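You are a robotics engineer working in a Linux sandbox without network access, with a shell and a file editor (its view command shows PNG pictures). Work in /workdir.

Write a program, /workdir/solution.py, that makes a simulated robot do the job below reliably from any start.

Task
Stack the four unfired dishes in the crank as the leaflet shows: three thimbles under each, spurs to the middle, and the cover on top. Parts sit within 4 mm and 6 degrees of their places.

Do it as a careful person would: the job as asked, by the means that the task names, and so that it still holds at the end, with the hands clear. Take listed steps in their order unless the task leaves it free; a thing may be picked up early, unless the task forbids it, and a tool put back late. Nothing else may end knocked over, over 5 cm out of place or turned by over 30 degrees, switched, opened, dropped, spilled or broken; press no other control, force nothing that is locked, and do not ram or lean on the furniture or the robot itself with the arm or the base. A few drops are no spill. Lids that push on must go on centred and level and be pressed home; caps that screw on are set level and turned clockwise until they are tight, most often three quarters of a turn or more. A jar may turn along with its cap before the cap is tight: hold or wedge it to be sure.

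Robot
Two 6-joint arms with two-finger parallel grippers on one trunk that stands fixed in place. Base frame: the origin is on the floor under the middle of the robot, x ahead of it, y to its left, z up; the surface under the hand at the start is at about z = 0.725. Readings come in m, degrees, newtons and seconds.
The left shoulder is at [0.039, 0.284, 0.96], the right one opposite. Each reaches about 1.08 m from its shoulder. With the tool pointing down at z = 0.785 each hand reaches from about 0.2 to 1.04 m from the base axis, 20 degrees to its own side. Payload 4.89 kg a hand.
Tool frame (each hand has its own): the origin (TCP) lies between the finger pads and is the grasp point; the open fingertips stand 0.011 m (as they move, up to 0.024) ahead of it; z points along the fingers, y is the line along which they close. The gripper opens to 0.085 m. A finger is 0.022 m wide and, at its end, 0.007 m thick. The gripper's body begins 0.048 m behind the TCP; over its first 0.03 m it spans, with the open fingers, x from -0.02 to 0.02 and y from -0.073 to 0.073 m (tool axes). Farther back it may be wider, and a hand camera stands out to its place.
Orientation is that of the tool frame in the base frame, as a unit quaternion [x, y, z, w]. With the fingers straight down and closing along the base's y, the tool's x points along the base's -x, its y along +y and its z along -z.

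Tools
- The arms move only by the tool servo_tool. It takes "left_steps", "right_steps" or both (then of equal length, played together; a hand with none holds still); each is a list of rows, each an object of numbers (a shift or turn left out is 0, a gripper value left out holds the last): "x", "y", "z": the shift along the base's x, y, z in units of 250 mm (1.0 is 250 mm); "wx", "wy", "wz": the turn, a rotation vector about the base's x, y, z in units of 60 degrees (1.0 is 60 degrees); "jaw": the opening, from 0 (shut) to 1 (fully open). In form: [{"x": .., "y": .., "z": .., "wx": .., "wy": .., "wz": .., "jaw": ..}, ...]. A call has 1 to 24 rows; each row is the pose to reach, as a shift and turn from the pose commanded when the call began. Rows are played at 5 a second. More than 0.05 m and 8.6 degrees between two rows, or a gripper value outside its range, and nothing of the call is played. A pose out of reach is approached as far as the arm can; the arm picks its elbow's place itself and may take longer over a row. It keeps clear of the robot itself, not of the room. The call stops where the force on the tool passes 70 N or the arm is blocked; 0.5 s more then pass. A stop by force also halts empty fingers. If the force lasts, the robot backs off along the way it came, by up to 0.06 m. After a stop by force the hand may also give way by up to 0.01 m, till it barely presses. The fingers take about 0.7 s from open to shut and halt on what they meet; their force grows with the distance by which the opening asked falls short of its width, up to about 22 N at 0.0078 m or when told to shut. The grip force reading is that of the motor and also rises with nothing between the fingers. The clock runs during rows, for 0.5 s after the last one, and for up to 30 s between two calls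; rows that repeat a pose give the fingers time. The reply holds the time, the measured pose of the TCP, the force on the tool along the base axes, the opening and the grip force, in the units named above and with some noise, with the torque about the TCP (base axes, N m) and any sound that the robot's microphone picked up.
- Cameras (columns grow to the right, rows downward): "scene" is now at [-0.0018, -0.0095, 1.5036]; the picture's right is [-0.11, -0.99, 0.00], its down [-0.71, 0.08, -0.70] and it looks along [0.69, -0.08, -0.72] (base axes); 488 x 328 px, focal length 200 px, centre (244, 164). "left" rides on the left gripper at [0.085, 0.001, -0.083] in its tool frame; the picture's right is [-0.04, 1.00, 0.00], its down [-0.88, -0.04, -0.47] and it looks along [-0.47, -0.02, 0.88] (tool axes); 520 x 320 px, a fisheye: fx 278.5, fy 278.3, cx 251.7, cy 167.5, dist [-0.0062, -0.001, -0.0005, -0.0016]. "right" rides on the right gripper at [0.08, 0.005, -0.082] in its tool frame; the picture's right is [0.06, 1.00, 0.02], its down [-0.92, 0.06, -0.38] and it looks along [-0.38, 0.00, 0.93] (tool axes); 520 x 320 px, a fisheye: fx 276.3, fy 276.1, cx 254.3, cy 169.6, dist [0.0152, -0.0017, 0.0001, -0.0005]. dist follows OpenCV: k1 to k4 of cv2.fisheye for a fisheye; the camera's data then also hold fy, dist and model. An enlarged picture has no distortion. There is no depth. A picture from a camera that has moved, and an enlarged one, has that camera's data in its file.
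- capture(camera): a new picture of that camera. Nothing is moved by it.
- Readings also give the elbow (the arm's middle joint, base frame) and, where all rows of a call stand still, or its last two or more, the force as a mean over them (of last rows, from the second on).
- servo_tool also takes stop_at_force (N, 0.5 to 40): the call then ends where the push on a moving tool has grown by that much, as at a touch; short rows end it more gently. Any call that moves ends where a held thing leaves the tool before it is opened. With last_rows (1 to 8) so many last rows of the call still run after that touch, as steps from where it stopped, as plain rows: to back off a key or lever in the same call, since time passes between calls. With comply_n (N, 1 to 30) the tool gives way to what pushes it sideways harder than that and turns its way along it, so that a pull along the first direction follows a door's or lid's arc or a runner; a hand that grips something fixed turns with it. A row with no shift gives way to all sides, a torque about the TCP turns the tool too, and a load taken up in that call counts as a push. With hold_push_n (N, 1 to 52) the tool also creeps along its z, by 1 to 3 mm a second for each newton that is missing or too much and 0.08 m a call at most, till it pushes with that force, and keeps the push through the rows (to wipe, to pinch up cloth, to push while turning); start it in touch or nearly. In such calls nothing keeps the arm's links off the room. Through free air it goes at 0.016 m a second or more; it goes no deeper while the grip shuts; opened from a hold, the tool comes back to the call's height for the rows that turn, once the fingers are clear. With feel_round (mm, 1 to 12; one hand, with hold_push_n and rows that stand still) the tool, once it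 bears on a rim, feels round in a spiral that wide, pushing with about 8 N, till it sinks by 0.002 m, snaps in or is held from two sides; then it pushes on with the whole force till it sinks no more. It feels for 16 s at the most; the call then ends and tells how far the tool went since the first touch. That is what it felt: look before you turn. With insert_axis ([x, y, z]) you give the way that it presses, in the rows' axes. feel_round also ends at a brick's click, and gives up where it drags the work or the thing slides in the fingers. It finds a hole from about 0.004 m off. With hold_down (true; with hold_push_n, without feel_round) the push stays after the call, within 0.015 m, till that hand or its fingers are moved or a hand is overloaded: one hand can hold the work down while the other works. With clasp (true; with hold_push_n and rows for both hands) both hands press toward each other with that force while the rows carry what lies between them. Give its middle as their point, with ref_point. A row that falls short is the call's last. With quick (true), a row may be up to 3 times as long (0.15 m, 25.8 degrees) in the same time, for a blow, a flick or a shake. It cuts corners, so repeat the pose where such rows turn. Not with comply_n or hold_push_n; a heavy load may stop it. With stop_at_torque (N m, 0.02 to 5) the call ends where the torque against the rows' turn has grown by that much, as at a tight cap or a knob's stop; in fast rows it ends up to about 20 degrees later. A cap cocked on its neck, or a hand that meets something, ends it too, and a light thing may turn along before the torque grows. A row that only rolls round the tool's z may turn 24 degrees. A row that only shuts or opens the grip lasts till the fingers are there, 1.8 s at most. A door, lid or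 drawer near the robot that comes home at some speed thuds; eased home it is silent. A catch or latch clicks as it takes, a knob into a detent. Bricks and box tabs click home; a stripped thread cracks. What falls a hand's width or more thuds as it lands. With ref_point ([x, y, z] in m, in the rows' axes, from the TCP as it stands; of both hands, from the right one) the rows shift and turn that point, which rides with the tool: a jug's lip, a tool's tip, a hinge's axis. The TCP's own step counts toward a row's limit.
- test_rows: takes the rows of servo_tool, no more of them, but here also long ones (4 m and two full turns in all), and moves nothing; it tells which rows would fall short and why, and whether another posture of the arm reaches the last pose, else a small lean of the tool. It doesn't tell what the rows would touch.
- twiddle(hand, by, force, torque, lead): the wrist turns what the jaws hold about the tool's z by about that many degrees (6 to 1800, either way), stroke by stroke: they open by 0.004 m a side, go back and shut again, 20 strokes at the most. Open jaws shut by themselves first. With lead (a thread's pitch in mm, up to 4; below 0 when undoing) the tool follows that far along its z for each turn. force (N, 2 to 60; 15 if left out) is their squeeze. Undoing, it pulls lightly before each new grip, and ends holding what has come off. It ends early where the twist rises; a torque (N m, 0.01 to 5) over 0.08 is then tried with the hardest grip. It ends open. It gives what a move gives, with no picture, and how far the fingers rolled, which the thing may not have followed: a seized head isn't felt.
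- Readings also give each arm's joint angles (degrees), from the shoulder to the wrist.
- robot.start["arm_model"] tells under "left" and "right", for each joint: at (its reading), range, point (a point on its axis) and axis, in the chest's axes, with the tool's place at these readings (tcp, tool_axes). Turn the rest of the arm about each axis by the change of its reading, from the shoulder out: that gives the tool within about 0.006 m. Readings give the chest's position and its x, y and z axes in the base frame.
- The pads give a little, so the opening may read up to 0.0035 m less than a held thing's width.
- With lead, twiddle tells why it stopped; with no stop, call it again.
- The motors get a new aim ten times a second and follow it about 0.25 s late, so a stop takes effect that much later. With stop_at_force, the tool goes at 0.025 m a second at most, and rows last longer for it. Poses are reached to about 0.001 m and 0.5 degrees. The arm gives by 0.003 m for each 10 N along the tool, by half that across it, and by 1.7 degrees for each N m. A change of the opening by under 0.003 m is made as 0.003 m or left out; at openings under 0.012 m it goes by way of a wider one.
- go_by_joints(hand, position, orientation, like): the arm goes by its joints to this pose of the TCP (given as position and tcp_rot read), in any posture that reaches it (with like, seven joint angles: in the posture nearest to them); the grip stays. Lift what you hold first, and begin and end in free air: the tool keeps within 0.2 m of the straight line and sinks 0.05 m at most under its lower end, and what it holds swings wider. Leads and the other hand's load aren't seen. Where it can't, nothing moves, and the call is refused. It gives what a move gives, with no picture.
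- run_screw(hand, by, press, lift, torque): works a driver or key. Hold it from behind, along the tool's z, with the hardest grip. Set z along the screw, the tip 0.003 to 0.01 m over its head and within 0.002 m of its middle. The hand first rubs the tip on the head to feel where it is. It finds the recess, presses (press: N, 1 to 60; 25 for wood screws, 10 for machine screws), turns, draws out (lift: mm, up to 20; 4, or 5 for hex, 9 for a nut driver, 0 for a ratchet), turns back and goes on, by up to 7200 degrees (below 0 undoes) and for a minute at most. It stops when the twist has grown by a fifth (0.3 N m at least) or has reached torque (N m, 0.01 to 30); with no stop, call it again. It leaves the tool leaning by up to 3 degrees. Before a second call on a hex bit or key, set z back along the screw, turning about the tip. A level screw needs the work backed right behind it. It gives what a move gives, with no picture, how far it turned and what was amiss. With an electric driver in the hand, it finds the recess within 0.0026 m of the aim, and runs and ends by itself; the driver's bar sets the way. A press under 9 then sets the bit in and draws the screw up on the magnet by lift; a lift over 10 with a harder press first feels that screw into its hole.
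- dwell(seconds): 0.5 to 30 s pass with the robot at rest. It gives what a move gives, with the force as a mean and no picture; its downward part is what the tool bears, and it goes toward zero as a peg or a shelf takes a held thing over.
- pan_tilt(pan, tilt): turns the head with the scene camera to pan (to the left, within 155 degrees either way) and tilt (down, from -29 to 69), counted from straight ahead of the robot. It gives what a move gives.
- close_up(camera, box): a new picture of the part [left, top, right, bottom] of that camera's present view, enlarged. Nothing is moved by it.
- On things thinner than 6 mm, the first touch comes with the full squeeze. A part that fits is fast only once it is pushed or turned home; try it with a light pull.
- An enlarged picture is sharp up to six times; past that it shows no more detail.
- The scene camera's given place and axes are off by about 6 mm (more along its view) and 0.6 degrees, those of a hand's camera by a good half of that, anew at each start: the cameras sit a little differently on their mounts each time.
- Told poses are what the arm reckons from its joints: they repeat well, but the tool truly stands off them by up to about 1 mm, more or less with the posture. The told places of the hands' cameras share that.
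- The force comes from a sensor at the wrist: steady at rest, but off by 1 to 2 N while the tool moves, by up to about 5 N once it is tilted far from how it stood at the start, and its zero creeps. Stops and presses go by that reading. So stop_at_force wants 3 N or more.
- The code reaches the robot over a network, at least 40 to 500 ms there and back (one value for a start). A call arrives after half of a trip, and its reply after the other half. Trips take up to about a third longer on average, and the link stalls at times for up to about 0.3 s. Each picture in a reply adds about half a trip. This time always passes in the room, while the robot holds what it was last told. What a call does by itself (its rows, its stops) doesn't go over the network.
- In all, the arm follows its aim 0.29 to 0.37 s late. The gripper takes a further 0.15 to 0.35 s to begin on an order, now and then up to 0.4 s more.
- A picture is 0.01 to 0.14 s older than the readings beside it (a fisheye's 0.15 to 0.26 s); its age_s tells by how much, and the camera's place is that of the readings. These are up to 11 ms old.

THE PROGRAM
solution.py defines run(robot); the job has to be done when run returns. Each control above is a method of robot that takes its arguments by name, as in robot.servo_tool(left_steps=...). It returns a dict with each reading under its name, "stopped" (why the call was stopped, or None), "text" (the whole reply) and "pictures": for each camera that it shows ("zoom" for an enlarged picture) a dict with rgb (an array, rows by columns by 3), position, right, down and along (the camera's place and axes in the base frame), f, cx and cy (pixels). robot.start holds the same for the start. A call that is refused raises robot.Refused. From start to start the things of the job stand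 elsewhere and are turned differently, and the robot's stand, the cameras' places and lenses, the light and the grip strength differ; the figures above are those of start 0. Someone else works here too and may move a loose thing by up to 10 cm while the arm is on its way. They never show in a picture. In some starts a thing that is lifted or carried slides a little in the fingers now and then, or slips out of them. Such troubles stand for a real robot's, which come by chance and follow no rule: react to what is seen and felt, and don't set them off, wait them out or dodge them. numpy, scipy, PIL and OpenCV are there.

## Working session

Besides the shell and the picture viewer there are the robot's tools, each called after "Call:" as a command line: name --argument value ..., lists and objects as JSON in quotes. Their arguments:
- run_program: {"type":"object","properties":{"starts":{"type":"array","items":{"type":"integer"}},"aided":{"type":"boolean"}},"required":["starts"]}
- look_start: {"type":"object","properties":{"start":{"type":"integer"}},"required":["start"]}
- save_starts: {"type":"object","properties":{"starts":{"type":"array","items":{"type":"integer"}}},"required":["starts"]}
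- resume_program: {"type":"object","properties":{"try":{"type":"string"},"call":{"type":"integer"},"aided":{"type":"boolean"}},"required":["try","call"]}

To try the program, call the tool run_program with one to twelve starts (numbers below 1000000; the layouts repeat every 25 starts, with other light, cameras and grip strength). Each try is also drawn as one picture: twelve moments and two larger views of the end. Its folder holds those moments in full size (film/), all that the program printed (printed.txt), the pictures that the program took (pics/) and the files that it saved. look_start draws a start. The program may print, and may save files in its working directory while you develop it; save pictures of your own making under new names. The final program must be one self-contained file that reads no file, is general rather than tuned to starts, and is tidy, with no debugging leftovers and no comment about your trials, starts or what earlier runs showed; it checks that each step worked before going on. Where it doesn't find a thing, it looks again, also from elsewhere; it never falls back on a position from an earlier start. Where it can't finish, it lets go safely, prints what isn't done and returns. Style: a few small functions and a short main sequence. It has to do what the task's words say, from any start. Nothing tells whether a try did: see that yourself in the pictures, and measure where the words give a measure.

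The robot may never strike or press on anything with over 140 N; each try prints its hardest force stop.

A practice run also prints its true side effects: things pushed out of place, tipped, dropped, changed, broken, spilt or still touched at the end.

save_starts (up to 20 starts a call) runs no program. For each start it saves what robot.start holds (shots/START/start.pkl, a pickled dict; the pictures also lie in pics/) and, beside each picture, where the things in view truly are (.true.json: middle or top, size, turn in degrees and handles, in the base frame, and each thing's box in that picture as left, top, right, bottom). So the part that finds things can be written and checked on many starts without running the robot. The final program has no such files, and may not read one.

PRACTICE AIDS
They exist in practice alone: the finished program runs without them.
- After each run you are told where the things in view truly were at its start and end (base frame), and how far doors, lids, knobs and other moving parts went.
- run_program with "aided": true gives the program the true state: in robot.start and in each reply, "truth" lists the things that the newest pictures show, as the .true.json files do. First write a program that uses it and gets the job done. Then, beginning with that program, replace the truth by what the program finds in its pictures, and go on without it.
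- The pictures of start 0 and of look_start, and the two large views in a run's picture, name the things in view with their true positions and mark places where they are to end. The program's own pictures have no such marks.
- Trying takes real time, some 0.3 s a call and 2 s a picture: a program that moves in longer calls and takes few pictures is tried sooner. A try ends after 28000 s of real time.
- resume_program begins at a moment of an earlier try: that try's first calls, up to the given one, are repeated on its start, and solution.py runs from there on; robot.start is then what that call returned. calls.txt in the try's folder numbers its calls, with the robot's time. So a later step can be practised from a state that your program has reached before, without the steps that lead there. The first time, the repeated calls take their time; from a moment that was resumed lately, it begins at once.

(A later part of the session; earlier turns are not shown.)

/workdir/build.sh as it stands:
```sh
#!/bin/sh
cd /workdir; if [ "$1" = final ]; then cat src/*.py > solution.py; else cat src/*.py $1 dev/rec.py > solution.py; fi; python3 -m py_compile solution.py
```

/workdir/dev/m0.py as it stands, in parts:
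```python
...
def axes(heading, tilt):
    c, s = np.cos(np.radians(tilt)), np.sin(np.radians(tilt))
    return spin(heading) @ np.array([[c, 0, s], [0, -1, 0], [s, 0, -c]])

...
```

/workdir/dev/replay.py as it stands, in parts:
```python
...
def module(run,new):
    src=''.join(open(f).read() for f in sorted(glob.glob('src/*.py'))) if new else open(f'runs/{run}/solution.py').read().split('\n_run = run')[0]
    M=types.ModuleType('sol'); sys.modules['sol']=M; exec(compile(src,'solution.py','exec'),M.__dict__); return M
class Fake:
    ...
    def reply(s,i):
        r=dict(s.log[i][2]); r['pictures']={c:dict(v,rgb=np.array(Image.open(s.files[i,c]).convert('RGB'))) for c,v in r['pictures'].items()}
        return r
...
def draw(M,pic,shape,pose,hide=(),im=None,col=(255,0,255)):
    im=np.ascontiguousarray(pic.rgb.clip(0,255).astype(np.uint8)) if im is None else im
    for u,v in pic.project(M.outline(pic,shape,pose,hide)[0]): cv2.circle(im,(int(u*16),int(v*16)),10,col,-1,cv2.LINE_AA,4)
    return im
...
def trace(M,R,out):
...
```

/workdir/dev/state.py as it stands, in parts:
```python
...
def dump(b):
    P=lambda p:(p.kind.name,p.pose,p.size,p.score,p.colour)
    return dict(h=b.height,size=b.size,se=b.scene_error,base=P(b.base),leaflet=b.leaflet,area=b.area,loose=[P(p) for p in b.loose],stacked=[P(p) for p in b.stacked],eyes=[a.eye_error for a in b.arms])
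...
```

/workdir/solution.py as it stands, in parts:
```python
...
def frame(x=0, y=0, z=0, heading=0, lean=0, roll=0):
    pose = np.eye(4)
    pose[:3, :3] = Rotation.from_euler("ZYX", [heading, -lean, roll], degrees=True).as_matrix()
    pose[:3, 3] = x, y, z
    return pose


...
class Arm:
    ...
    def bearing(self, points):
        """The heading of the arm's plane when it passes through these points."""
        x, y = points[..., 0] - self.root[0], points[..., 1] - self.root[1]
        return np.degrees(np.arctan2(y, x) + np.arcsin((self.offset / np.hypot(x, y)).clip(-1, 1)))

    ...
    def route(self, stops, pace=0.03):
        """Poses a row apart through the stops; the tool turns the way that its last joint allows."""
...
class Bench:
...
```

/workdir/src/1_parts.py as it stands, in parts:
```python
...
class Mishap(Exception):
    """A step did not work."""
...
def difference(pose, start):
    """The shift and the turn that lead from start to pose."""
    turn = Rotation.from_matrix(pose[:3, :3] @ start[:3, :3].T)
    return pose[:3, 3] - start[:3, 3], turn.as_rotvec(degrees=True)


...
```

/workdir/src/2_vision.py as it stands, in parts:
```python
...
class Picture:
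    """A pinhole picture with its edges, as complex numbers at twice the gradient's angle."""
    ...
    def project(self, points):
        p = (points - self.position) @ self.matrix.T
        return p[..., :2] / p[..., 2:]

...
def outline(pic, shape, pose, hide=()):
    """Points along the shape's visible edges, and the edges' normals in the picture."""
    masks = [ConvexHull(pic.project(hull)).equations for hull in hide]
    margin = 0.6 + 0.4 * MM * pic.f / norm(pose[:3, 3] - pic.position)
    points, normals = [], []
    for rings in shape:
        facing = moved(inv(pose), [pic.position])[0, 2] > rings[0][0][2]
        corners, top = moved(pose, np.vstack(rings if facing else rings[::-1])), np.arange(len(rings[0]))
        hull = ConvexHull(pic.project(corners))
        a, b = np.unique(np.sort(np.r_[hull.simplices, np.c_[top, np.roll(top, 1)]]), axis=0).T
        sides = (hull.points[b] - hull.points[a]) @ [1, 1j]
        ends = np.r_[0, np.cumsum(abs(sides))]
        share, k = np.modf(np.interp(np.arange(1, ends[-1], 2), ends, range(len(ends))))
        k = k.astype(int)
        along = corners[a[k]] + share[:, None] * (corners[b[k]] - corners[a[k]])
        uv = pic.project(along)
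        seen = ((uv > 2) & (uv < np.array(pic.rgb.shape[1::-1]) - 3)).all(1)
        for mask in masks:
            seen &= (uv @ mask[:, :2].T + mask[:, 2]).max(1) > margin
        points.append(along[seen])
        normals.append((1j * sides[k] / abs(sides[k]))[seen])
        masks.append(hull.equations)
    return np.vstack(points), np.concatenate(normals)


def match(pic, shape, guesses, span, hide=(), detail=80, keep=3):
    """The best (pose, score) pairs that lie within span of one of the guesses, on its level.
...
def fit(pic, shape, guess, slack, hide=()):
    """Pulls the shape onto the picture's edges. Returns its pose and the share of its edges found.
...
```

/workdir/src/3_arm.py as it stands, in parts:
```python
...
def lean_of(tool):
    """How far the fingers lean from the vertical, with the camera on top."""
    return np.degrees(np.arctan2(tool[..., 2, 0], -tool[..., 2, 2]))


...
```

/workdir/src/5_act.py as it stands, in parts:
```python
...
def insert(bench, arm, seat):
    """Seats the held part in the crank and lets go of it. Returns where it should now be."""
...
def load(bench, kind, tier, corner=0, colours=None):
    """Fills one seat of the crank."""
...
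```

View /workdir/v/d.png

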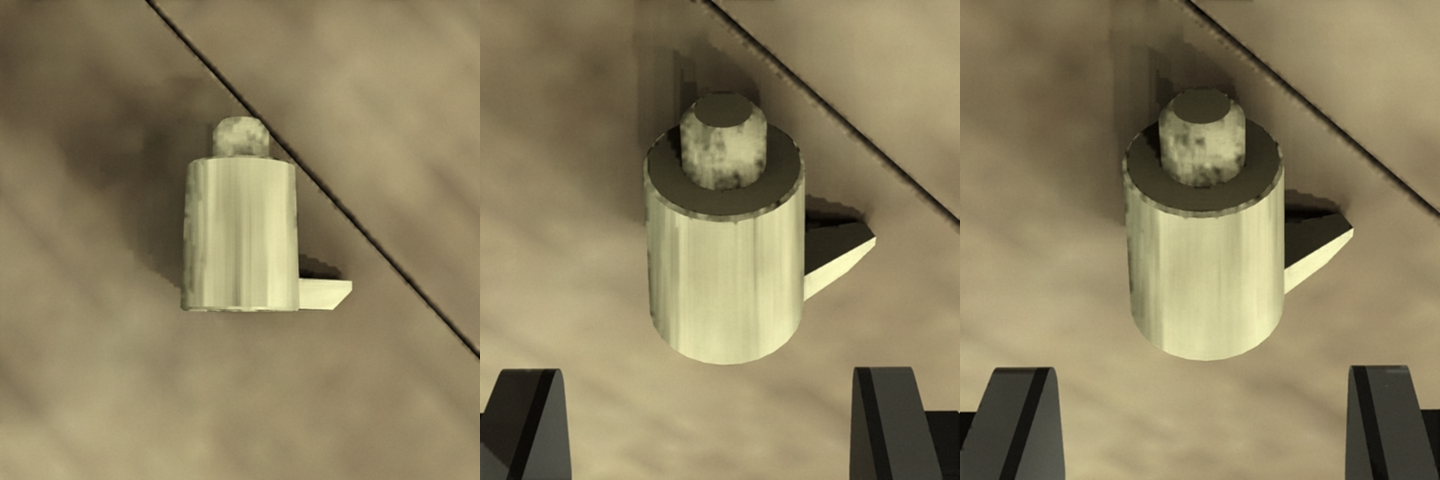

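```bash
cd /workdir; cat dev/ed.py; python3 - <<'P'
import re
p='src/2_vision.py'; s=open(p).read()
old="    masks = [ConvexHull(pic.project(hull)).equations for hull in hide]\n"
new="    ahead = [hull for hull in hide if min((hull - pic.position) @ pic.axes[2]) > 0]\n    masks = [ConvexHull(pic.project(hull)).equations for hull in ahead]\n"
assert old in s; open(p,'w').write(s.replace(old,new))
P
cat > dev/rec.py <<'P'


_run = run
def run(robot):
    import pickle, sys, builtins
    np.set_printoptions(precision=1, suppress=True, linewidth=220)
    log, lines, cases, G = [], [], [], globals()
    rng = np.random.default_rng(); st = dict(at=None, n=0)
    def say(*a): lines.append(' '.join(map(str, a)))
    def yaw(p): return round(float(np.degrees(np.arctan2(p[1, 0], p[0, 0]))), 1)
    def servo(**kw):
        key = 'left_steps' if 'left_steps' in kw else 'right_steps'; rows = kw[key]
        if rows[0].get('jaw') == 0:
            st['at'] = None
            if st['n'] < G.get('INJECT_MAX', 0) and rng.random() < G['INJECT'](st['kind'], st['stacked']): st['at'] = int(rng.integers(*G['INJECT_ROWS']))
        elif rows[0].get('jaw') or 'stop_at_force' in kw: st['at'] = None
        elif st['at'] is not None:
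            k = st['at']; st['at'] -= len(rows)
            if st['at'] < 0:
                st['at'] = None; st['n'] += 1
                rows = [dict(r) for r in rows[:k + 4]]; rows[k]['jaw'] = 0.5
                robot.servo_tool(**{key: rows}); r = dict(robot.servo_tool(**{key: [{'jaw': 0}] * 4}))
                r['stopped'] = 'test drop'; r['text'] += '\nTEST DROP'
                return r
        return robot.servo_tool(**kw)
    def strip(r):
        r = dict(r); r['pictures'] = {k: {a: b for a, b in v.items() if a != 'rgb'} for k, v in r.get('pictures', {}).items()}
        return r
    class Rec:
        start, Refused = robot.start, robot.Refused
        def __getattr__(self, name):
            def call(**kw):
                try: r = (servo if name == 'servo_tool' else getattr(robot, name))(**kw)
                except robot.Refused as e:
                    log.append((name, kw, str(e))); say('!! REFUSED', e); raise
                log.append((name, kw, strip(r)))
                if name == 'servo_tool':
                    h = 'left' if 'left_steps' in kw else 'right'
                    extra = [l for l in r['text'].split('\n') if not l.startswith(('time_s', 'left_', 'right_', 'chest', 'head', 'left joints', 'right joints'))]
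                    say(f'  #{len(log)} t={r["time_s"]} {h[0]}', np.array(r[h + '_position']) * 1000, 'F', r[h + '_force'], 'w', r[h + '_gripper_width'], ' '.join(extra).replace('the force on the tool changed by as much as was asked', 'TOUCH').replace("; the commanded pose now lies on the row's line, as far along as the tool got", '')[:200])
                return r
            return call
    loc = locate
    def locate_(pic, shape, guesses, span, slack, hide=()):
        p, s = loc(pic, shape, guesses, span, slack, hide); f = sys._getframe(1)
        if f.f_code.co_name == 'sight':
            g, part, arm = f.f_back, f.f_locals['part'], f.f_locals['arm']
            while g.f_code.co_name.startswith('<'): g = g.f_back
            cases.append(dict(call=len(log), who=g.f_code.co_name, kind=part.kind.name, size=part.size, cam=(pic.position, pic.axes, pic.f, (pic.matrix @ pic.axes[2])[:2]), args=(shape, np.array(guesses, np.float32), span, slack, [np.float32(h) for h in hide]), pose=p, score=s, prior=part.pose, tool=arm.pose))
            d, t = difference(p, part.pose)
            say(f'#{len(log)} {g.f_code.co_name} {part.kind.name} {arm.side[0]} s={s:.2f}', p[:3, 3] * 1000, yaw(p), 'd', d * 1000, t)
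        return p, s
    G['locate'] = locate_
    def wrap(name, after):
        fn = G[name]
        def w(*a, **k):
            r = fn(*a, **k); after(r, *a, **k); return r
        G[name] = w
    def state(b):
        P = lambda p: (p.kind.name, p.pose, p.size, p.score, p.colour)
        return dict(h=b.height, size=b.size, se=b.scene_error, base=P(b.base), leaflet=b.leaflet, area=b.area, loose=[P(p) for p in b.loose], stacked=[P(p) for p in b.stacked], eyes=[a.eye_error for a in b.arms])
    states = {}
    def sv(r, b, *a, **k):
        say(f'#{len(log)} survey', r, ' '.join(f'{p.kind.name[0]}{p.score:.2f}' for p in [b.base, *b.loose])); states[len(log)] = state(b)
    wrap('survey', sv)
    wrap('find_base', lambda r, b: say('size %.4f height %.4f' % (b.size, b.height), 'calib', *[(a.calibrated, (a.eye_error * 1000).round(1).tolist()) for a in b.arms]))
    wrap('look_over', lambda r, b: say('order', (r * 100).round().tolist()))
    pk = pick
    def pick_(b, c, *a, **k):
        t = c.part.pose @ c.grip; st['kind'], st['stacked'] = c.part.kind.name, len(b.stacked); states[len(log)] = state(b)
        say(f'== #{len(log)} n={len(b.stacked)} {c.part.kind.name} {c.arm.side} cost {c.cost:.1f} final {c.final} rel {yaw(c.grip)} lean {lean_of(t):.0f} head {yaw(t)}->{yaw(c.goal @ c.grip)} goal', c.goal[:3, 3] * 1000, yaw(c.goal))
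        return pk(b, c, *a, **k)
    G['pick'] = pick_
    wrap('lower', lambda r, a, *x, **k: say(f'  lower {r * 1000:.1f} F', a.reply[a.side + '_force'], 'w', a.opening))
    init = Mishap.__init__
    Mishap.__init__ = lambda s, *a: (say(f'!! #{len(log)} MISHAP', *a), init(s, *a))[1]
    try: _run(Rec())
    except Exception as e:
        import traceback
        print('EXC', repr(e), [f'{f.name}:{f.lineno}' for f in traceback.extract_tb(e.__traceback__)][1:])
    finally:
        pickle.dump((robot.start, log), open('log.pkl', 'wb')); pickle.dump((cases, states), open('cases.pkl', 'wb'))
        open('trace.txt', 'w').write('\n'.join(lines) + '\n')
P
cat > dev/inject.py <<'P'

INJECT = lambda kind, stacked: 0.15 if kind == 'thimble' else 0.3
INJECT_MAX, INJECT_ROWS = 4, (2, 18)
P
cat > dev/sum.sh <<'Q'
#!/bin/sh
# sum.sh RUN... : summarise
cd /workdir
for r in "$@"; do echo "--- $r"; python3 - $r <<'P'
import sys,re
o='';low={}
for l in open(f'runs/{sys.argv[1]}/trace.txt'):
    w=l.split()
    if l.startswith('=='): o+=f" |{w[1]} {w[2][2:]}{w[3][0]}{w[4][0]}{'' if w[8]=='True' else '*'} {float(w[10]):.0f}/{w[12]}"
    elif l.startswith('  lower'): o+=' '+w[1]
    elif l.startswith(('!!','END','size','calib','Trace')): o+='\n'+l.strip()+'\n' if l[0] in '!ET' else l.strip()+' '
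    elif ' survey ' in l: o+=f"{w[0]} survey n={len(w)-4} {' '.join(w[-3:])}\n"
    elif re.match(r'#\d+ \w+ \w+ [lr] s=',l):
        s=float(w[4][2:])
        if s<0.56 and (s>0 or w[1]!='take_aim'): o+=f' [{w[0]} {w[1]} {s}]'
print(o)
P
done
Q
cat > dev/tr.py <<'P'
"""tr.py RUN CALL... : loose/tilted things by the truth, and the believed state"""
import sys,pickle,os,numpy as np
s,l=pickle.load(open(f'/workdir/runs/{sys.argv[1]}/log.pkl','rb'))
f=f'/workdir/runs/{sys.argv[1]}/cases.pkl'
states=pickle.load(open(f,'rb'))[1] if os.path.exists(f) else {}
for c in map(int,sys.argv[2:]):
    k=max(i for i in range(c) if l[i][0]=='capture'); T=l[k][2]['truth']; b=np.array(s['truth'][0]['centre'][:2])
    print(c,'true',*[f"{t['name'].split()[1][0]}({t['centre'][0]*1000:.0f} {t['centre'][1]*1000:.0f} {t['centre'][2]*1000:.0f})/{t['tilt']}" for t in T[1:] if np.linalg.norm(t['centre'][:2]-b)>0.075 or t['tilt']>3],'base',b)
    if c in states: print('  mine',*['%s(%.0f %.0f %.0f)/%.0f %.2f'%(k[0],*(p@[0,0,0.02 if k[0]=='t' else 0.01,1])[:3]*1000,np.degrees(np.arccos(min(1,p[2,2]))),sc) for k,p,_,sc,_ in states[c]['loose']])
P
cat > dev/case.py <<'P'
"""case.py RUN CALL... [-v]: picture and overlay -> v/d.png"""
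import sys,pickle
sys.path.insert(0,'dev')
from replay import *
M=module(None,True); R=Fake(sys.argv[1])
tiles=[]; cases={c['call']:c for c in pickle.load(open(f'runs/{sys.argv[1]}/cases.pkl','rb'))[0]}
for n in [int(a) for a in sys.argv[2:] if a.isdigit()]:
    rgb=np.array(Image.open(R.files.get((n-1,'zoom')) or R.files[n-1,'scene']).convert('RGB'))
    if n in cases:
        c=cases[n]; pic=M.Picture(rgb,*c['cam']); sh,g,span,slack,hide=c['args']; g=list(g.astype(float))
        if '-v' in sys.argv:
            for p,s in M.match(pic,sh,g,span,hide,keep=6):
                q,t=M.fit(pic,sh,p,slack,hide); print(n,'%.2f'%s,p[:3,3]*1000,yaw(p),'-> %.2f'%t,q[:3,3]*1000,yaw(q))
        rgb=draw(M,pic,sh,c['pose'],hide)
    tiles.append(cv2.resize(rgb,(420,420)))
while len(tiles)>3 and len(tiles)%3: tiles.append(tiles[0]*0)
Image.fromarray(np.vstack([np.hstack(tiles[i:i+3]) for i in range(0,len(tiles),3)])).save('v/d.png')
P
./build.sh dev/inject.py
```

```text
import glob
def sub(a,b):
    hits=[f for f in glob.glob('/workdir/src/*.py') if a in open(f).read()]
    assert len(hits)==1 and open(hits[0]).read().count(a)==1,(hits,a)
    s=open(hits[0]).read(); open(hits[0],'w').write(s.replace(a,b))
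def func(name,new,indent=''):
    import re
    for f in glob.glob('/workdir/src/*.py'):
        s=open(f).read()
        m=re.search(r'^'+indent+r'def '+name+r'\(.*\n(?:(?:'+indent+r' .*)?\n)*?(?=\n*(?:^'+(' {0,%d}'%len(indent))+r'\S|\Z))',s,re.M)
        if m:
            new=new.strip('\n'); rest=s[m.end():]
            open(f,'w').write(s[:m.start()]+(new+'\n'+rest if new else rest.lstrip('\n'))); return
    raise KeyError(name)
```

Call:
run_program --starts '[5,9,11,6]' --aided true

```text
start 5: the program ran to its end; ended at 1895 s after 640 calls; force stops 0; side effects: none; picture: runs/023_start5/film.png
truly, at the start (base frame, m): crank base middle [0.817, 0.135, 0.732], turned -82.0 degrees; kiln thimble middle [0.709, 0.305, 0.741], turned 166.0 degrees; kiln thimble middle [0.611, 0.287, 0.741], turned 17.0 degrees; kiln thimble middle [0.744, 0.337, 0.741], turned -169.0 degrees; unfired dish middle [0.862, -0.019, 0.731], turned -65.0 degrees; kiln thimble middle [0.811, -0.273, 0.741], turned -50.0 degrees; kiln thimble middle [0.77, 0.243, 0.741], turned 168.0 degrees; kiln thimble middle [0.62, -0.106, 0.741], turned -61.0 degrees; unfired dish middle [0.689, 0.515, 0.731], turned 143.0 degrees; kiln thimble middle [0.728, 0.377, 0.741], turned -29.0 degrees; kiln thimble middle [0.94, 0.103, 0.741], turned 43.0 degrees; kiln thimble middle [0.621, -0.006, 0.741], turned -80.0 degrees; unfired dish middle [0.835, -0.17, 0.731], turned 141.0 degrees; kiln thimble middle [0.695, -0.011, 0.741], turned -90.0 degrees; kiln thimble middle [0.644, 0.398, 0.741], turned -138.0 degrees; kiln thimble middle [0.713, -0.258, 0.741], turned 40.0 degrees
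truly, at the end (base frame, m): crank base middle [0.817, 0.135, 0.732], turned -82.0 degrees; kiln thimble middle [0.781, 0.081, 0.819], turned 68.0 degrees; kiln thimble middle [0.781, 0.081, 0.787], turned 68.0 degrees; kiln thimble middle [0.858, 0.142, 0.819], turned -172.0 degrees; unfired dish middle [0.802, 0.134, 0.751], turned -58.0 degrees; kiln thimble middle [0.858, 0.141, 0.755], turned -171.0 degrees; kiln thimble middle [0.605, -0.105, 0.741], turned -36.0 degrees; kiln thimble middle [0.766, 0.178, 0.819], turned -51.0 degrees; unfired dish middle [0.802, 0.134, 0.783], turned 108.0 degrees; kiln thimble middle [0.766, 0.178, 0.787], turned -51.0 degrees; kiln thimble middle [0.766, 0.178, 0.755], turned -52.0 degrees; kiln thimble middle [0.858, 0.142, 0.85], turned -171.0 degrees; unfired dish middle [0.803, 0.134, 0.815], turned 164.0 degrees; kiln thimble middle [0.766, 0.177, 0.85], turned -52.0 degrees; kiln thimble middle [0.858, 0.142, 0.787], turned -172.0 degrees; kiln thimble middle [0.781, 0.08, 0.755], turned 68.0 degrees
the left hand did not get there: test drop; looking again
the fingers did not close on the thimble; looking again
the left hand did not get there: stopped in row 4 (left hand): the held thing left the tool; the commanded pose is now the measured one; looking again
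the fingers did not close on the thimble; looking again
the left hand did not get there: stopped in row 4 (left hand): the held thing left the tool; the commanded pose is now the measured one; looking again
the left hand did not get there: test drop; looking again
the left hand did not get there: test drop; looking again
the left hand did not get there: stopped in row 1 (left hand): the arm was blocked (arm near the robot's body); the commanded pose is now the measured one; looking again
the left hand did not get there: stopped in row 2 (left hand): the arm was blocked (arm near the robot's body); the commanded pose is now the measured one; looking again
the left hand did not get there: it fell short; looking again
the left hand did not get there: it fell short; looking again
the left hand did not get there: it fell short; looking again
the left hand did not get there: it fell short; looking again
the left hand did not get there: it fell short; looking again
the left hand did not get there: it fell short; looking again
Not done, a thimble could not be stacked. Left to stack: {'cover': 1, 'dish': 1, 'thimble': 1}
the hands are not clear: the left hand did not get there: it fell short
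the hands are not clear: the left hand did not get there: it fell short
the hands are not clear: the left hand did not get there: it fell short

start 9: the program ran to its end; ended at 2127 s after 591 calls; force stops 0; side effects: none; picture: runs/023_start9/film.png
truly, at the start (base frame, m): crank base middle [0.898, 0.047, 0.736], turned -174.0 degrees; kiln thimble middle [0.871, 0.395, 0.745], turned -128.0 degrees; kiln thimble middle [0.706, -0.292, 0.745], turned -25.0 degrees; kiln thimble middle [0.675, 0.321, 0.745], turned 135.0 degrees; unfired dish middle [0.966, 0.384, 0.735], turned 105.0 degrees; kiln thimble middle [0.727, -0.138, 0.745], turned -37.0 degrees; kiln thimble middle [0.782, 0.247, 0.745], turned -170.0 degrees; kiln thimble middle [0.669, -0.367, 0.745], turned -12.0 degrees; unfired dish middle [0.884, -0.138, 0.735], turned -59.0 degrees; kiln thimble middle [0.729, 0.321, 0.745], turned 102.0 degrees; kiln thimble middle [1.0, -0.116, 0.745], turned 48.0 degrees; kiln thimble middle [0.708, 0.379, 0.745], turned -164.0 degrees; unfired dish middle [0.872, -0.352, 0.735], turned -105.0 degrees; kiln thimble middle [1.018, -0.281, 0.745], turned 78.0 degrees; kiln thimble middle [0.68, 0.257, 0.745], turned 27.0 degrees; kiln thimble middle [0.76, -0.226, 0.745], turned 136.0 degrees
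truly, at the end (base frame, m): crank base middle [0.898, 0.047, 0.736], turned -174.0 degrees; kiln thimble middle [0.941, 0.095, 0.758], turned -144.0 degrees; kiln thimble middle [0.706, -0.292, 0.745], turned -25.0 degrees; kiln thimble middle [0.662, -0.134, 0.745], turned 67.0 degrees; unfired dish middle [0.897, 0.063, 0.755], turned 77.0 degrees; kiln thimble middle [0.846, 0.085, 0.789], turned -24.0 degrees; kiln thimble middle [0.782, 0.247, 0.745], turned -170.0 degrees; kiln thimble middle [0.669, -0.367, 0.745], turned -12.0 degrees; unfired dish middle [0.865, -0.013, 0.769], turned -72.0 degrees; kiln thimble middle [0.903, 0.009, 0.79], turned 95.0 degrees; kiln thimble middle [1.0, -0.116, 0.745], turned 48.0 degrees; kiln thimble middle [0.94, 0.095, 0.789], turned -144.0 degrees; unfired dish middle [0.872, -0.352, 0.735], turned -105.0 degrees; kiln thimble middle [0.846, 0.085, 0.758], turned -23.0 degrees; kiln thimble middle [0.68, 0.257, 0.745], turned 27.0 degrees; kiln thimble middle [0.902, 0.008, 0.759], turned 97.0 degrees
the left hand did not get there: test drop; looking again
the left hand did not get there: test drop; looking again
the left hand did not get there: test drop; looking again
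the left hand did not get there: test drop; looking again
the dish is not where it was; looking again
the dish is not where it was; looking again
the next part is not to be seen, or no hand can get at it; looking again
the next part is not to be seen, or no hand can get at it; looking again
the next part is not to be seen, or no hand can get at it; looking again
the next part is not to be seen, or no hand can get at it; looking again
the next part is not to be seen, or no hand can get at it; looking again
Not done, a dish could not be stacked. Left to stack: {'cover': 1, 'dish': 3, 'thimble': 6}

start 11: the program ran to its end; ended at 1996 s after 727 calls; force stops 0; side effects: none; picture: runs/023_start11/film.png
truly, at the start (base frame, m): crank base middle [0.843, -0.063, 0.743], turned 97.0 degrees; kiln thimble middle [0.718, 0.358, 0.751], turned 5.0 degrees; kiln thimble middle [0.708, -0.118, 0.751], turned 171.0 degrees; kiln thimble middle [0.649, 0.178, 0.751], turned -146.0 degrees; unfired dish middle [0.825, -0.225, 0.741], turned 66.0 degrees; kiln thimble middle [0.693, -0.349, 0.751], turned -177.0 degrees; kiln thimble middle [0.722, 0.077, 0.751], turned 156.0 degrees; kiln thimble middle [0.685, -0.259, 0.751], turned 98.0 degrees; unfired dish middle [0.664, -0.014, 0.741], turned 170.0 degrees; kiln thimble middle [0.869, 0.259, 0.751], turned 92.0 degrees; kiln thimble middle [0.696, -0.177, 0.751], turned 29.0 degrees; kiln thimble middle [0.932, 0.255, 0.751], turned -80.0 degrees; unfired dish middle [0.923, 0.355, 0.741], turned 166.0 degrees; kiln thimble middle [0.849, -0.336, 0.751], turned 167.0 degrees; kiln thimble middle [0.637, 0.231, 0.751], turned 84.0 degrees; kiln thimble middle [0.695, -0.445, 0.751],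 turned -93.0 degrees
truly, at the end (base frame, m): crank base middle [0.843, -0.063, 0.743], turned 97.0 degrees; kiln thimble middle [0.805, -0.068, 0.855], turned 7.0 degrees; kiln thimble middle [0.891, -0.105, 0.855], turned 127.0 degrees; kiln thimble middle [0.879, -0.01, 0.855], turned -114.0 degrees; unfired dish middle [0.858, -0.062, 0.761], turned 74.0 degrees; kiln thimble middle [0.892, -0.105, 0.795], turned 128.0 degrees; kiln thimble middle [0.892, -0.105, 0.825], turned 127.0 degrees; unfired dish middle [0.858, -0.061, 0.791], turned 175.0 degrees; kiln thimble middle [0.805, -0.068, 0.764], turned 7.0 degrees; kiln thimble middle [0.805, -0.068, 0.795], turned 8.0 degrees; kiln thimble middle [0.88, -0.011, 0.764], turned -113.0 degrees; unfired dish middle [0.858, -0.062, 0.821], turned 144.0 degrees; kiln thimble middle [0.891, -0.105, 0.764], turned 127.0 degrees; kiln thimble middle [0.805, -0.069, 0.825], turned 6.0 degrees; unfired dish middle [0.859, -0.061, 0.852], turned 170.0 degrees; crank cover middle [0.869, -0.073, 0.879], turned -143.0 degrees
the right hand did not get there: stopped in row 6 (right hand): the held thing left the tool; the commanded pose is now the measured one; looking again
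the left hand did not get there: test drop; looking again
the right hand did not get there: test drop; looking again
the left hand did not get there: test drop; looking again
the right hand did not get there: test drop; looking again
the right hand did not get there: stopped in row 4 (right hand): the held thing left the tool; the commanded pose is now the measured one; looking again

start 6: the program ran to its end; ended at 878 s after 304 calls; force stops 0; side effects: none; picture: runs/023_start6/film.png
truly, at the start (base frame, m): crank base middle [0.818, -0.163, 0.727], turned -5.0 degrees; kiln thimble middle [0.579, -0.074, 0.736], turned -70.0 degrees; kiln thimble middle [0.671, -0.471, 0.736], turned 160.0 degrees; kiln thimble middle [0.676, -0.098, 0.736], turned -43.0 degrees; unfired dish middle [0.764, -0.372, 0.726], turned 55.0 degrees; kiln thimble middle [0.874, -0.598, 0.736], turned 36.0 degrees; kiln thimble middle [0.811, 0.09, 0.736], turned -165.0 degrees; kiln thimble middle [0.657, -0.398, 0.736], turned 141.0 degrees; unfired dish middle [0.705, 0.079, 0.726], turned -95.0 degrees; kiln thimble middle [0.671, 0.214, 0.736], turned -38.0 degrees; kiln thimble middle [0.577, -0.553, 0.736], turned -95.0 degrees; kiln thimble middle [0.942, 0.029, 0.736], turned -120.0 degrees; unfired dish middle [0.842, 0.241, 0.726], turned 83.0 degrees; kiln thimble middle [0.909, -0.537, 0.736], turned -119.0 degrees; kiln thimble middle [0.772, -0.003, 0.736], turned -136.0 degrees; kiln thimble middle [0.63, -0.513, 0.736], turned -170.0 degrees
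truly, at the end (base frame, m): crank base middle [0.818, -0.163, 0.727], turned -5.0 degrees; kiln thimble middle [0.579, -0.074, 0.736], turned -70.0 degrees; kiln thimble middle [0.671, -0.471, 0.736], turned 160.0 degrees; kiln thimble middle [0.676, -0.098, 0.736], turned -43.0 degrees; unfired dish middle [0.764, -0.372, 0.726], turned 55.0 degrees; kiln thimble middle [0.874, -0.598, 0.736], turned 36.0 degrees; kiln thimble middle [0.863, -0.211, 0.75], turned 144.0 degrees; kiln thimble middle [0.657, -0.398, 0.736], turned 141.0 degrees; unfired dish middle [0.705, 0.079, 0.726], turned -95.0 degrees; kiln thimble middle [0.671, 0.214, 0.736], turned -38.0 degrees; kiln thimble middle [0.577, -0.553, 0.736], turned -95.0 degrees; kiln thimble middle [0.942, 0.029, 0.736], turned -120.0 degrees; unfired dish middle [0.842, 0.241, 0.726], turned 83.0 degrees; kiln thimble middle [0.892, -0.505, 0.725], turned -172.0 degrees; kiln thimble middle [0.772, -0.003, 0.736], turned -136.0 degrees; kiln thimble middle [0.63, -0.513, 0.736], turned -170.0 degrees
the right hand did not get there: stopped in row 6 (right hand): the held thing left the tool; the commanded pose is now the measured one; looking again
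the right hand did not get there: it fell short; looking again
the right hand did not get there: it fell short; looking again
the right hand did not get there: it fell short; looking again
the right hand did not get there: it fell short; looking again
the right hand did not get there: it fell short; looking again
the right hand did not get there: it fell short; looking again
the right hand did not get there: it fell short; looking again
the right hand did not get there: it fell short; looking again
the right hand did not get there: it fell short; looking again
Not done, a thimble could not be stacked. Left to stack: {'cover': 1, 'dish': 4, 'thimble': 11}
```

```bash
cd /workdir; dev/sum.sh 023_start5 023_start6 | cut -c1-420 | uniq -f3; grep -n -B12 -A6 -m1 "fell short" runs/023_start6/trace.txt | cut -c1-250
```

```text
--- 023_start5
size 1.0466 height 0.7191 calib (True, [0.2, 1.6, 4.0]) (True, [2.6, 0.5, -6.2]) #50 survey n=17 t0.77 t0.73 t0.72
 |#53 0tr -146/25 0.9 |#78 1tl -79/25
!! #84 MISHAP the left hand did not get there: test drop
#108 survey n=16 t0.74 t0.72 t0.79
 |#112 1tl* 180/3
!! #116 MISHAP the fingers did not close on the thimble

!! #117 MISHAP the left hand did not get there: stopped in row 4 (left hand): the held thing left the tool; the commanded pose is now the measured one
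#141 survey n=16 t0.74 t0.72 t0.79
 |#145 1tl* 180/3
!! #149 MISHAP the fingers did not close on the thimble

!! #150 MISHAP the left hand did not get there: stopped in row 4 (left hand): the held thing left the tool; the commanded pose is now the measured one
#174 survey n=16 t0.74 t0.72 t0.78
 |#178 1tl* 180/3 0.5 |#197 1tr* 0/-35 1.0 |#214 1tl -34/25 0.5 |#239 2tr 34/25 1.2 |#264 3dl -90/25 0.4 |#291 4tl -169/25 1.1 |#311 5tl -34/25 1.0 |#330 6tl -146/25 1.0 |#354 7dl 0/24 0.2 |#383 8tl -146/25 1.5 |#402 9tl 146/25
!! #408 MISHAP the left hand did not get there: test drop
#435 survey n=8 t0.79 t0.78 t0.78
 |#438 9tl* 0/-23 0.6 |#453 9tl 146/25 1.7 |#472 10tl 11/25 1.4 |#498 11dr 30/25 0.8 |#526 12tl -146/26 1.9 |#546 13tl 169/25 1.8 |#565 14tl 11/25
!! #572 MISHAP the left hand did not get there: test drop
#596 survey n=3 c0.88 d0.87 t0.79
 |#601 14tl* -180/22 -1.5 |#614 14tl* 0/-22 0.4
!! #625 MISHAP the left hand did not get there: stopped in row 1 (left hand): the arm was blocked (arm near the robot's body); the commanded pose is now the measured one

!! #626 MISHAP the left hand did not get there: stopped in row 2 (left hand): the arm was blocked (arm near the robot's body); the commanded pose is now the measured one

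!! #629 MISHAP the left hand did not get there: it fell short

!! #630 MISHAP the left hand did not get there: it fell short

!! #631 MISHAP the left hand did not get there: it fell short

!! #632 MISHAP the left hand did not get there: it fell short

!! #633 MISHAP the left hand did not get there: it fell short

!! #634 MISHAP the left hand did not get there: it fell short

!! #634 MISHAP a thimble could not be stacked

!! #635 MISHAP the left hand did not get there: it fell short

!! #636 MISHAP the left hand did not get there: it fell short

!! #637 MISHAP the left hand did not get there: it fell short

size 1.0261 height 0.7143 calib (True, [-4.5, 2.7, 5.0]) (True, [1.1, -0.1, 1.5]) #59 survey n=17 t0.66 t1.00 t1.00
 |#66 0tr 146/25 0.7 |#87 1tr 34/25
!! #93 MISHAP the right hand did not get there: stopped in row 6 (right hand): the held thing left the tool; the commanded pose is now the measured one
 [#102 look_at 0.52]#120 survey n=16 t0.66 t1.00 t1.00
 |#125 1tr* 180/58
!! #126 MISHAP the right hand did not get there: it fell short
#144 survey n=16 t0.65 t1.00 t1.00
 |#147 1tr* 180/59
!! #148 MISHAP the right hand did not get there: it fell short
#166 survey n=16 t0.65 t1.00 t1.00
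 |#169 1tr* 180/61
!! #170 MISHAP the right hand did not get there: it fell short
#188 survey n=16 t0.66 t1.00 t1.00
 |#191 1tr* 180/61
!! #192 MISHAP the right hand did not get there: it fell short
#210 survey n=16 t0.66 t1.00 t1.00
 |#213 1tr* 180/59
!! #214 MISHAP the right hand did not get there: it fell short
#232 survey n=16 t0.66 t1.00 t1.00
 |#235 1tr* 180/60
!! #236 MISHAP the right hand did not get there: it fell short
#254 survey n=16 t0.66 t1.00 t1.00
 |#257 1tr* 180/58
!! #258 MISHAP the right hand did not get there: it fell short
#276 survey n=16 t0.63 t1.00 t1.00
 |#279 1tr* 180/60
!! #280 MISHAP the right hand did not get there: it fell short
#298 survey n=16 t0.66 t1.00 t1.00
 |#301 1tr* 180/59
!! #302 MISHAP the right hand did not get there: it fell short

!! #302 MISHAP a thimble could not be stacked

68-  #101 t=305.9 r [ 955.4 -256.8  819.2] F [0.1, 0.6, 1.5] w 0.085 
69-#102 look_at thimble r s=0.52 [1004.  -244.6  739.9] -103.4 d [  0.2 -31.   -6.5] [ -0.2  -2.5 176.7]
70-  #103 t=318.0 r [ 632.6 -475.1  980.3] F [-0.1, 1.4, 1.6] w 0.085 
71-  #104 t=322.4 r [ 329.6 -679.7  979.7] F [0.5, 0.2, 1.1] w 0.085 
72-#120 survey None b0.78 d0.88 d0.88 d0.85 d0.80 t0.78 t0.76 c0.73 t0.71 t0.69 t0.68 t0.68 t0.68 t0.68 t0.66 t1.00 t1.00
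73-  #121 t=361.1 r [ 462.3 -626.   979.9] F [-0.9, 0.1, 0.4] w 0.085 
74-  #122 t=366.7 r [ 655.8 -545.9  979.9] F [-1.5, -0.2, 0.6] w 0.085 
75-  #123 t=372.2 r [ 895.  -448.7  901.5] F [-0.5, -1.4, 0.7] w 0.085 
76-  #124 t=374.2 r [ 894.9 -448.7  799.7] F [-0.9, -0.6, 1.2] w 0.085 
77-#125 look_at thimble r s=0.74 [ 902.  -524.4  726. ] -88.1 d [ 2.5 -5.9  0. ] [-0.1  0.  -1.7]
78-== #125 n=1 thimble right cost 22.8 final False rel 180.0 lean 58 head -82.8->-90.0 goal [ 580.  -320.   714.3] 90.0
79-  #126 t=383.4 r [ 897.8 -488.7  800.4] F [-2.3, -1.4, 0.2] w 0.0355 right hand out of reach, approached as far as the arm can: row 7 (row 7: the arm would meet the robot's body; short by 0.014 m and 1.0 degrees)
80:!! #126 MISHAP the right hand did not get there: it fell short
81-  #127 t=389.0 r [ 519.1 -615.5  979.8] F [-0.2, -1.0, 0.2] w 0.0355 
82-  #128 t=392.0 r [ 330.5 -680.   980.2] F [0.1, -0.1, 1.2] w 0.0355 
83-#144 survey None b0.78 d0.88 d0.88 d0.85 d0.81 t0.78 t0.76 c0.75 t0.72 t0.70 t0.69 t0.68 t0.68 t0.68 t0.65 t1.00 t1.00
84-  #145 t=431.4 r [ 804.7 -485.7  979.6] F [-1.7, -1.0, 0.4] w 0.085 
85-  #146 t=434.8 r [ 895.  -448.7  799.4] F [-1.4, -1.0, 1.1] w 0.085 
86-#147 look_at thimble r s=0.76 [ 902.2 -524.4  726.6] -133.9 d [ 2.7 -5.9  0.6] [-1.3  1.4 -1.6]
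```

```bash
cd /workdir; awk '/^#596/,/^  #632/' runs/023_start5/trace.txt | cut -c1-330; python3 - <<'P'
import pickle,numpy as np
np.set_printoptions(precision=3,suppress=True,linewidth=200)
s,l=pickle.load(open('runs/023_start6/log.pkl','rb'))
print(l[125][2]['right_joint angles'],l[125][2]['right_elbow'])
print(s['arm_model']['right'])
s,l=pickle.load(open('runs/023_start5/log.pkl','rb'))
for i in range(618,632):
    if l[i][0]=='servo_tool': print(i+1,l[i][2]['left_joint angles'],l[i][2]['left_elbow'],l[i][2]['left_position'])
P
```

```text
#596 survey None b0.77 c0.88 d0.87 t0.79
  #597 t=1792.1 l [413.7 537.7 980. ] F [-0.2, 0.1, 0.1] w 0.0852 
  #598 t=1797.9 l [502.4 388.1 979.6] F [0.2, 0.4, -0.4] w 0.0852 
  #599 t=1803.7 l [649.1 136.8 980.2] F [-0.3, 0.1, -0.4] w 0.0852 
  #600 t=1808.6 l [744.4 -25.8 808.6] F [0.1, -0.2, 1.1] w 0.0852 
#601 look_at thimble l s=0.66 [752.7 -18.2 733.1] -145.5 d [-0.6 -2.5  2.2] [ 0.2 -0.1  1.1]
== #601 n=14 thimble left cost 119.8 final False rel -180.0 lean 22 head 38.7->30.0 goal [ 687.  -107.5  731.5] -150.0
  #602 t=1819.0 l [766.5  -7.7 798.6] F [-0.1, -0.2, 0.8] w 0.0364 
#603 pick thimble l s=0.72 [753.1 -18.  734.1] -142.9 d [0.4 0.2 1. ] [-1.3  1.4 -0.1]
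  #604 t=1822.8 l [766.1  -7.1 758.3] F [0.2, 0.1, 1.2] w 0.0364 
  #605 t=1825.1 l [766.1  -7.1 758.3] F [0.3, 0.0, 0.9] w 0.0244 
  #606 t=1827.5 l [767.3  -6.4 809.2] F [0.2, -0.3, 0.1] w 0.0244 
  #607 t=1830.2 l [700.4 -99.1 776.1] F [0.2, 0.1, 0.5] w 0.0244 
#608 check_hold thimble l s=0.58 [ 686.  -106.9  747.1] 17.7 d [-1.3  0.3 -3.7] [ 0.9 -1.7 -0.8]
  #609 t=1833.1 l [702.3 -99.4 766.5] F [-0.1, 0.0, 0.4] w 0.0244 
  #610 t=1835.6 l [702.5 -99.6 758.4] F [0.3, 0.4, 3.2] w 0.0244 
  lower -1.5 F [0.3, 0.4, 3.2] w 0.0244
  #611 t=1837.9 l [702.3 -99.5 757.5] F [0.1, 0.2, 1.2] w 0.0367 
  #612 t=1840.3 l [702.1 -99.2 807.8] F [0.0, 0.0, 0.6] w 0.0367 
  #613 t=1843.1 l [ 677.1 -117.1  807.1] F [0.3, 0.4, 0.9] w 0.0852 
#614 look_at thimble l s=0.67 [ 688.2 -107.6  732.6] -147.9 d [1.2 0.2 3.5] [-0.5  0.9  0.2]
== #614 n=14 thimble left cost 23.2 final False rel 0.0 lean -22 head 29.7->30.0 goal [ 600.  -100.   719.1] 30.0
  #615 t=1855.7 l [712.7 -93.7 790.6] F [-0.1, 0.0, -0.2] w 0.0364 
#616 pick thimble l s=0.84 [ 688.1 -108.   732.3] -109.8 d [-0.1 -0.4 -0.3] [-0.3 -1.5 -0.3]
  #617 t=1859.2 l [712.2 -93.8 751.2] F [-0.2, -0.1, -0.3] w 0.0364 
  #618 t=1861.8 l [712.2 -93.8 751.2] F [-0.2, 0.0, -0.4] w 0.0248 
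  #619 t=1864.3 l [711.8 -94.4 800.8] F [-0.1, 0.3, -1.2] w 0.0248 
  #620 t=1869.2 l [ 582.8 -109.5  766.8] F [-0.7, -0.5, 3.1] w 0.0248 
#621 check_hold thimble l s=0.75 [600.1 -99.1 739.3] 29.9 d [ 0.2  0.8 -0. ] [0.1 0.4 0.1]
  #622 t=1872.3 l [ 583.1 -110.6  752.7] F [-0.6, -0.5, 3.0] w 0.0248 
  #623 t=1874.8 l [ 581.9 -110.4  747. ] F [-0.7, 0.2, 7.7] w 0.0248 
  lower 0.4 F [-0.7, 0.2, 7.7] w 0.0248
  #624 t=1877.5 l [ 581.9 -110.4  747.1] F [-0.8, -0.4, 3.7] w 0.0364 
  #625 t=1878.4 l [ 581.9 -110.4  747.1] F [-0.4, -0.6, 3.4] w 0.0364 stops so far: 1 stopped in row 1 (left hand): the arm was blocked (arm near the robot's body); the commanded pose is now the measured one
!! #625 MISHAP the left hand did not get there: stopped in row 1 (left hand): the arm was blocked (arm near the robot's body); the commanded pose is now the measured one
  #626 t=1879.5 l [ 581.9 -110.4  747.2] F [-1.0, -0.2, 3.4] w 0.0364 stops so far: 2 stopped in row 2 (left hand): the arm was blocked (arm near the robot's body); the commanded pose is now the measured one
!! #626 MISHAP the left hand did not get there: stopped in row 2 (left hand): the arm was blocked (arm near the robot's body); the commanded pose is now the measured one
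  #627 t=1881.6 l [ 581.7 -110.4  776.8] F [-0.9, -0.2, 3.0] w 0.0364 stops so far: 2
  #628 t=1883.8 l [ 581.7 -110.   806.7] F [-0.8, -0.3, 2.9] w 0.0364 stops so far: 2
  #629 t=1885.2 l [ 582.3 -110.4  838.3] F [-0.9, -0.1, 2.9] w 0.0364 left hand out of reach, approached as far as the arm can: row 2 (row 2: the arm would meet the robot's body; short by 0.026 m and 0.0 degrees) stops so far: 2
!! #629 MISHAP the left hand did not get there: it fell short
  #630 t=1886.3 l [ 582.3 -110.4  838.2] F [-0.8, -0.1, 2.7] w 0.0364 left hand out of reach, approached as far as the arm can: row 1 (row 1: the arm would meet the robot's body; short by 0.028 m and 0.0 degrees) stops so far: 2
!! #630 MISHAP the left hand did not get there: it fell short
  #631 t=1887.5 l [ 582.3 -110.4  838.2] F [-0.8, 0.0, 3.1] w 0.0364 left hand out of reach, approached as far as the arm can: row 1 (row 1: the arm would meet the robot's body; short by 0.028 m and 0.0 degrees) stops so far: 2
!! #631 MISHAP the left hand did not get there: it fell short
  #632 t=1888.7 l [ 582.3 -110.4  838.2] F [-0.4, 0.0, 2.8] w 0.0364 left hand out of reach, approached as far as the arm can: row 1 (row 1: the arm would meet the robot's body; short by 0.028 m and 0.0 degrees) stops so far: 2
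[0.0, 66.3, 0.0, 57.6, 134.8, 146.7, -103.0] [0.449, -0.4132, 1.131]
{'at': [-7.53, 22.77, 0.0, 83.71, 106.48, 90.0, -7.54], 'range': [[-170.0, 170.0], [-95.0, 112.0], [0.0, 0.0], [2.0, 164.0], [-66.0, 273.0], [-170.0, 170.0], [-175.0, 175.0]], 'point': [[0.06, -0.42, 0.0], [0.0781, -0.2832, 0.0], [0.0781, -0.2832, 0.0], [0.224, -0.4346, 0.3919], [0.5966, -0.4839, 0.2807], [0.6133, -0.358, 0.2807], [0.7124, -0.3711, 0.1807]], 'axis': [[0.0, 0.0, 1.0], [0.1311, 0.9914, 0.0], [0.0, 0.0, 0.0], [0.1311, 0.9914, 0.0], [-0.1311, -0.9914, 0.0], [-0.9914, 0.1311, 0.0], [0.0, 0.0, -1.0]], 'slides': [False, False, False, False, False, False, False], 'tcp': [0.7124, -0.3711, 0.0386], 'tool_axes': [[-1.0, -0.0001, 0.0], [-0.0001, 1.0, 0.0], [0.0, 0.0, -1.0]]}
619 [23.7, 63.2, 0.0, 42.2, 92.6, 72.1, -129.2] [0.4041, 0.2609, 1.152] [0.7118, -0.0944, 0.8008]
620 [52.4, 65.2, 0.0, 79.0, 162.8, 158.3, -109.1] [0.29, 0.1099, 1.1379] [0.5828, -0.1095, 0.7668]
622 [52.4, 66.9, 0.0, 78.0, 163.4, 158.3, -109.0] [0.2931, 0.1059, 1.1269] [0.5831, -0.1106, 0.7527]
623 [52.5, 67.6, 0.0, 77.7, 163.7, 158.5, -108.8] [0.294, 0.1042, 1.122] [0.5819, -0.1104, 0.747]
624 [52.5, 67.5, 0.0, 77.8, 163.7, 158.3, -108.9] [0.294, 0.1041, 1.1229] [0.5819, -0.1104, 0.7471]
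625 [52.5, 67.5, 0.0, 77.8, 163.7, 158.3, -108.9] [0.294, 0.1041, 1.1229] [0.5819, -0.1104, 0.7471]
626 [52.5, 67.5, 0.0, 77.8, 163.7, 158.3, -108.8] [0.294, 0.1041, 1.1229] [0.5819, -0.1104, 0.7472]
627 [52.5, 64.1, 0.0, 79.4, 161.9, 158.3, -108.8] [0.287, 0.1121, 1.145] [0.5817, -0.1104, 0.7768]
628 [52.5, 60.9, 0.0, 80.6, 159.8, 158.3, -108.8] [0.281, 0.1211, 1.167] [0.5817, -0.11, 0.8067]
629 [52.4, 57.6, 0.0, 81.5, 157.5, 158.3, -108.9] [0.2732, 0.131, 1.1881] [0.5823, -0.1104, 0.8383]
630 [52.4, 57.6, 0.0, 81.5, 157.5, 158.3, -108.9] [0.2732, 0.131, 1.1881] [0.5823, -0.1104, 0.8382]
631 [52.4, 57.6, 0.0, 81.5, 157.5, 158.3, -108.9] [0.2732, 0.131, 1.1881] [0.5823, -0.1104, 0.8382]
632 [52.4, 57.6, 0.0, 81.5, 157.5, 158.3, -108.9] [0.2732, 0.131, 1.1881] [0.5823, -0.1104, 0.8382]
```

View /workdir/runs/023_start5/film.png

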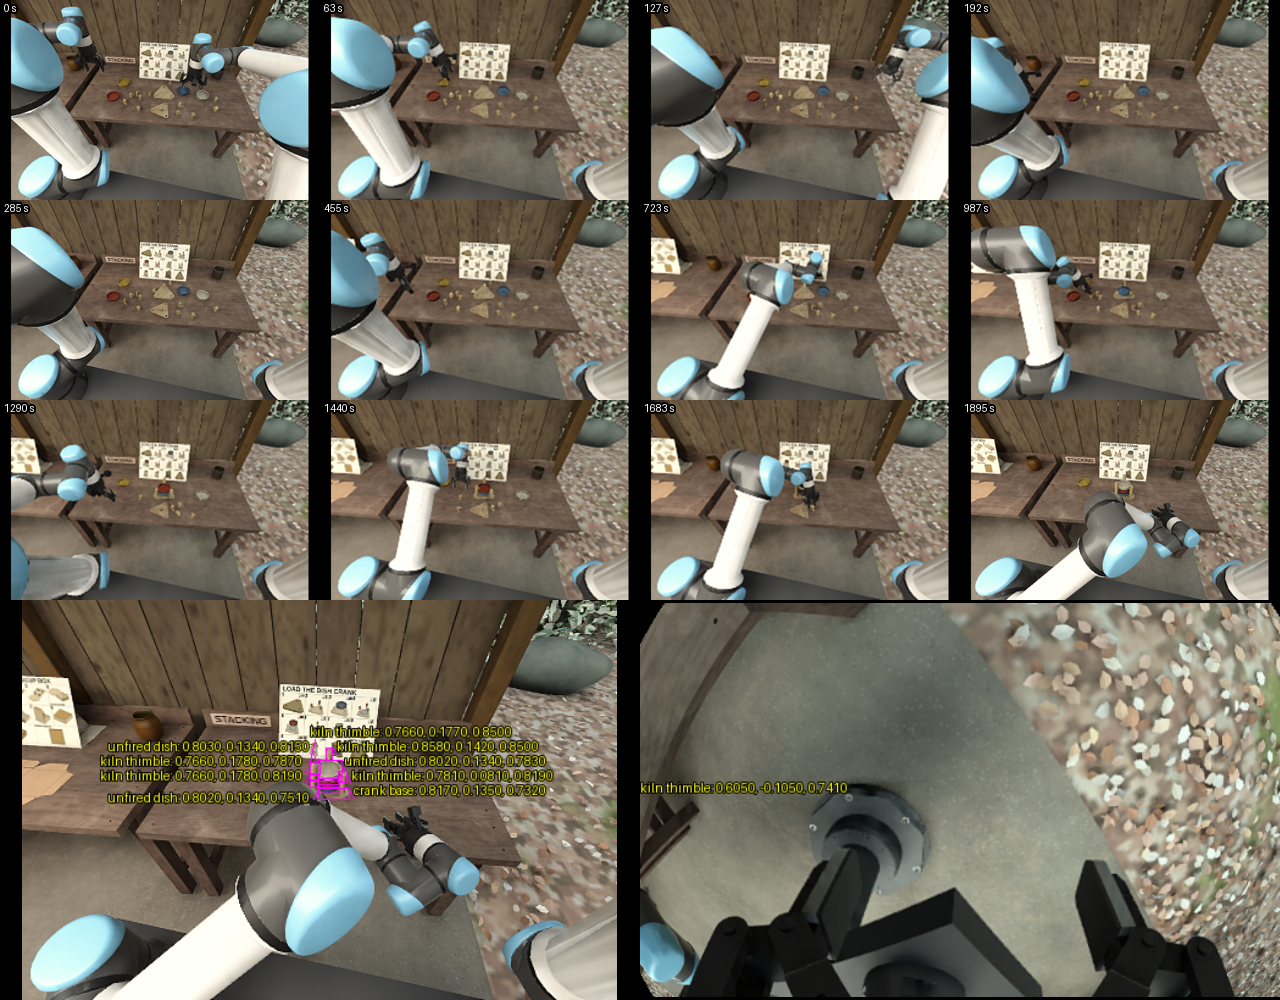

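```bash
cd /workdir; cat src/*.py > solution.py; cat >> solution.py <<'P'

def run(robot):
    import pickle
    b = Bench(robot); rng = np.random.default_rng(1); out = []
    for n in range(260):
        arm = b.arms[n % 2]
        p = np.array([rng.uniform(0.5, 0.95), arm.sign * rng.uniform(-0.25, 0.6), rng.uniform(0.75, 1.0)])
        tw = rng.uniform(10, 350)
        top = 110 if n % 5 else -60
        a = frame(*p, arm.bearing(p) + tw, 0, 180)
        way = arm.route([arm.pose, a]); way = way[np.linspace(0, len(way) - 1, 5).astype(int)[1:]]
        poses = list(way) + [frame(*p, arm.bearing(p) + tw, l, 180) for l in np.linspace(0, top, 21)[1:]]
        rows = []
        for pose in poses:
            shift, turn = difference(pose, arm.pose)
            rows.append(dict(zip(("x", "y", "z", "wx", "wy", "wz"), np.r_[shift / 0.25, turn / 60].tolist())))
        try: r = robot.test_rows(**{arm.side + '_steps': rows}); r = {k: v for k, v in r.items() if k not in ('pictures', 'truth')}
        except robot.Refused as e: r = str(e)
        out.append((arm.side, np.array(poses), tw, r))
    pickle.dump((robot.start, out), open('tests.pkl', 'wb'))
P
```

```text
(no output)
```

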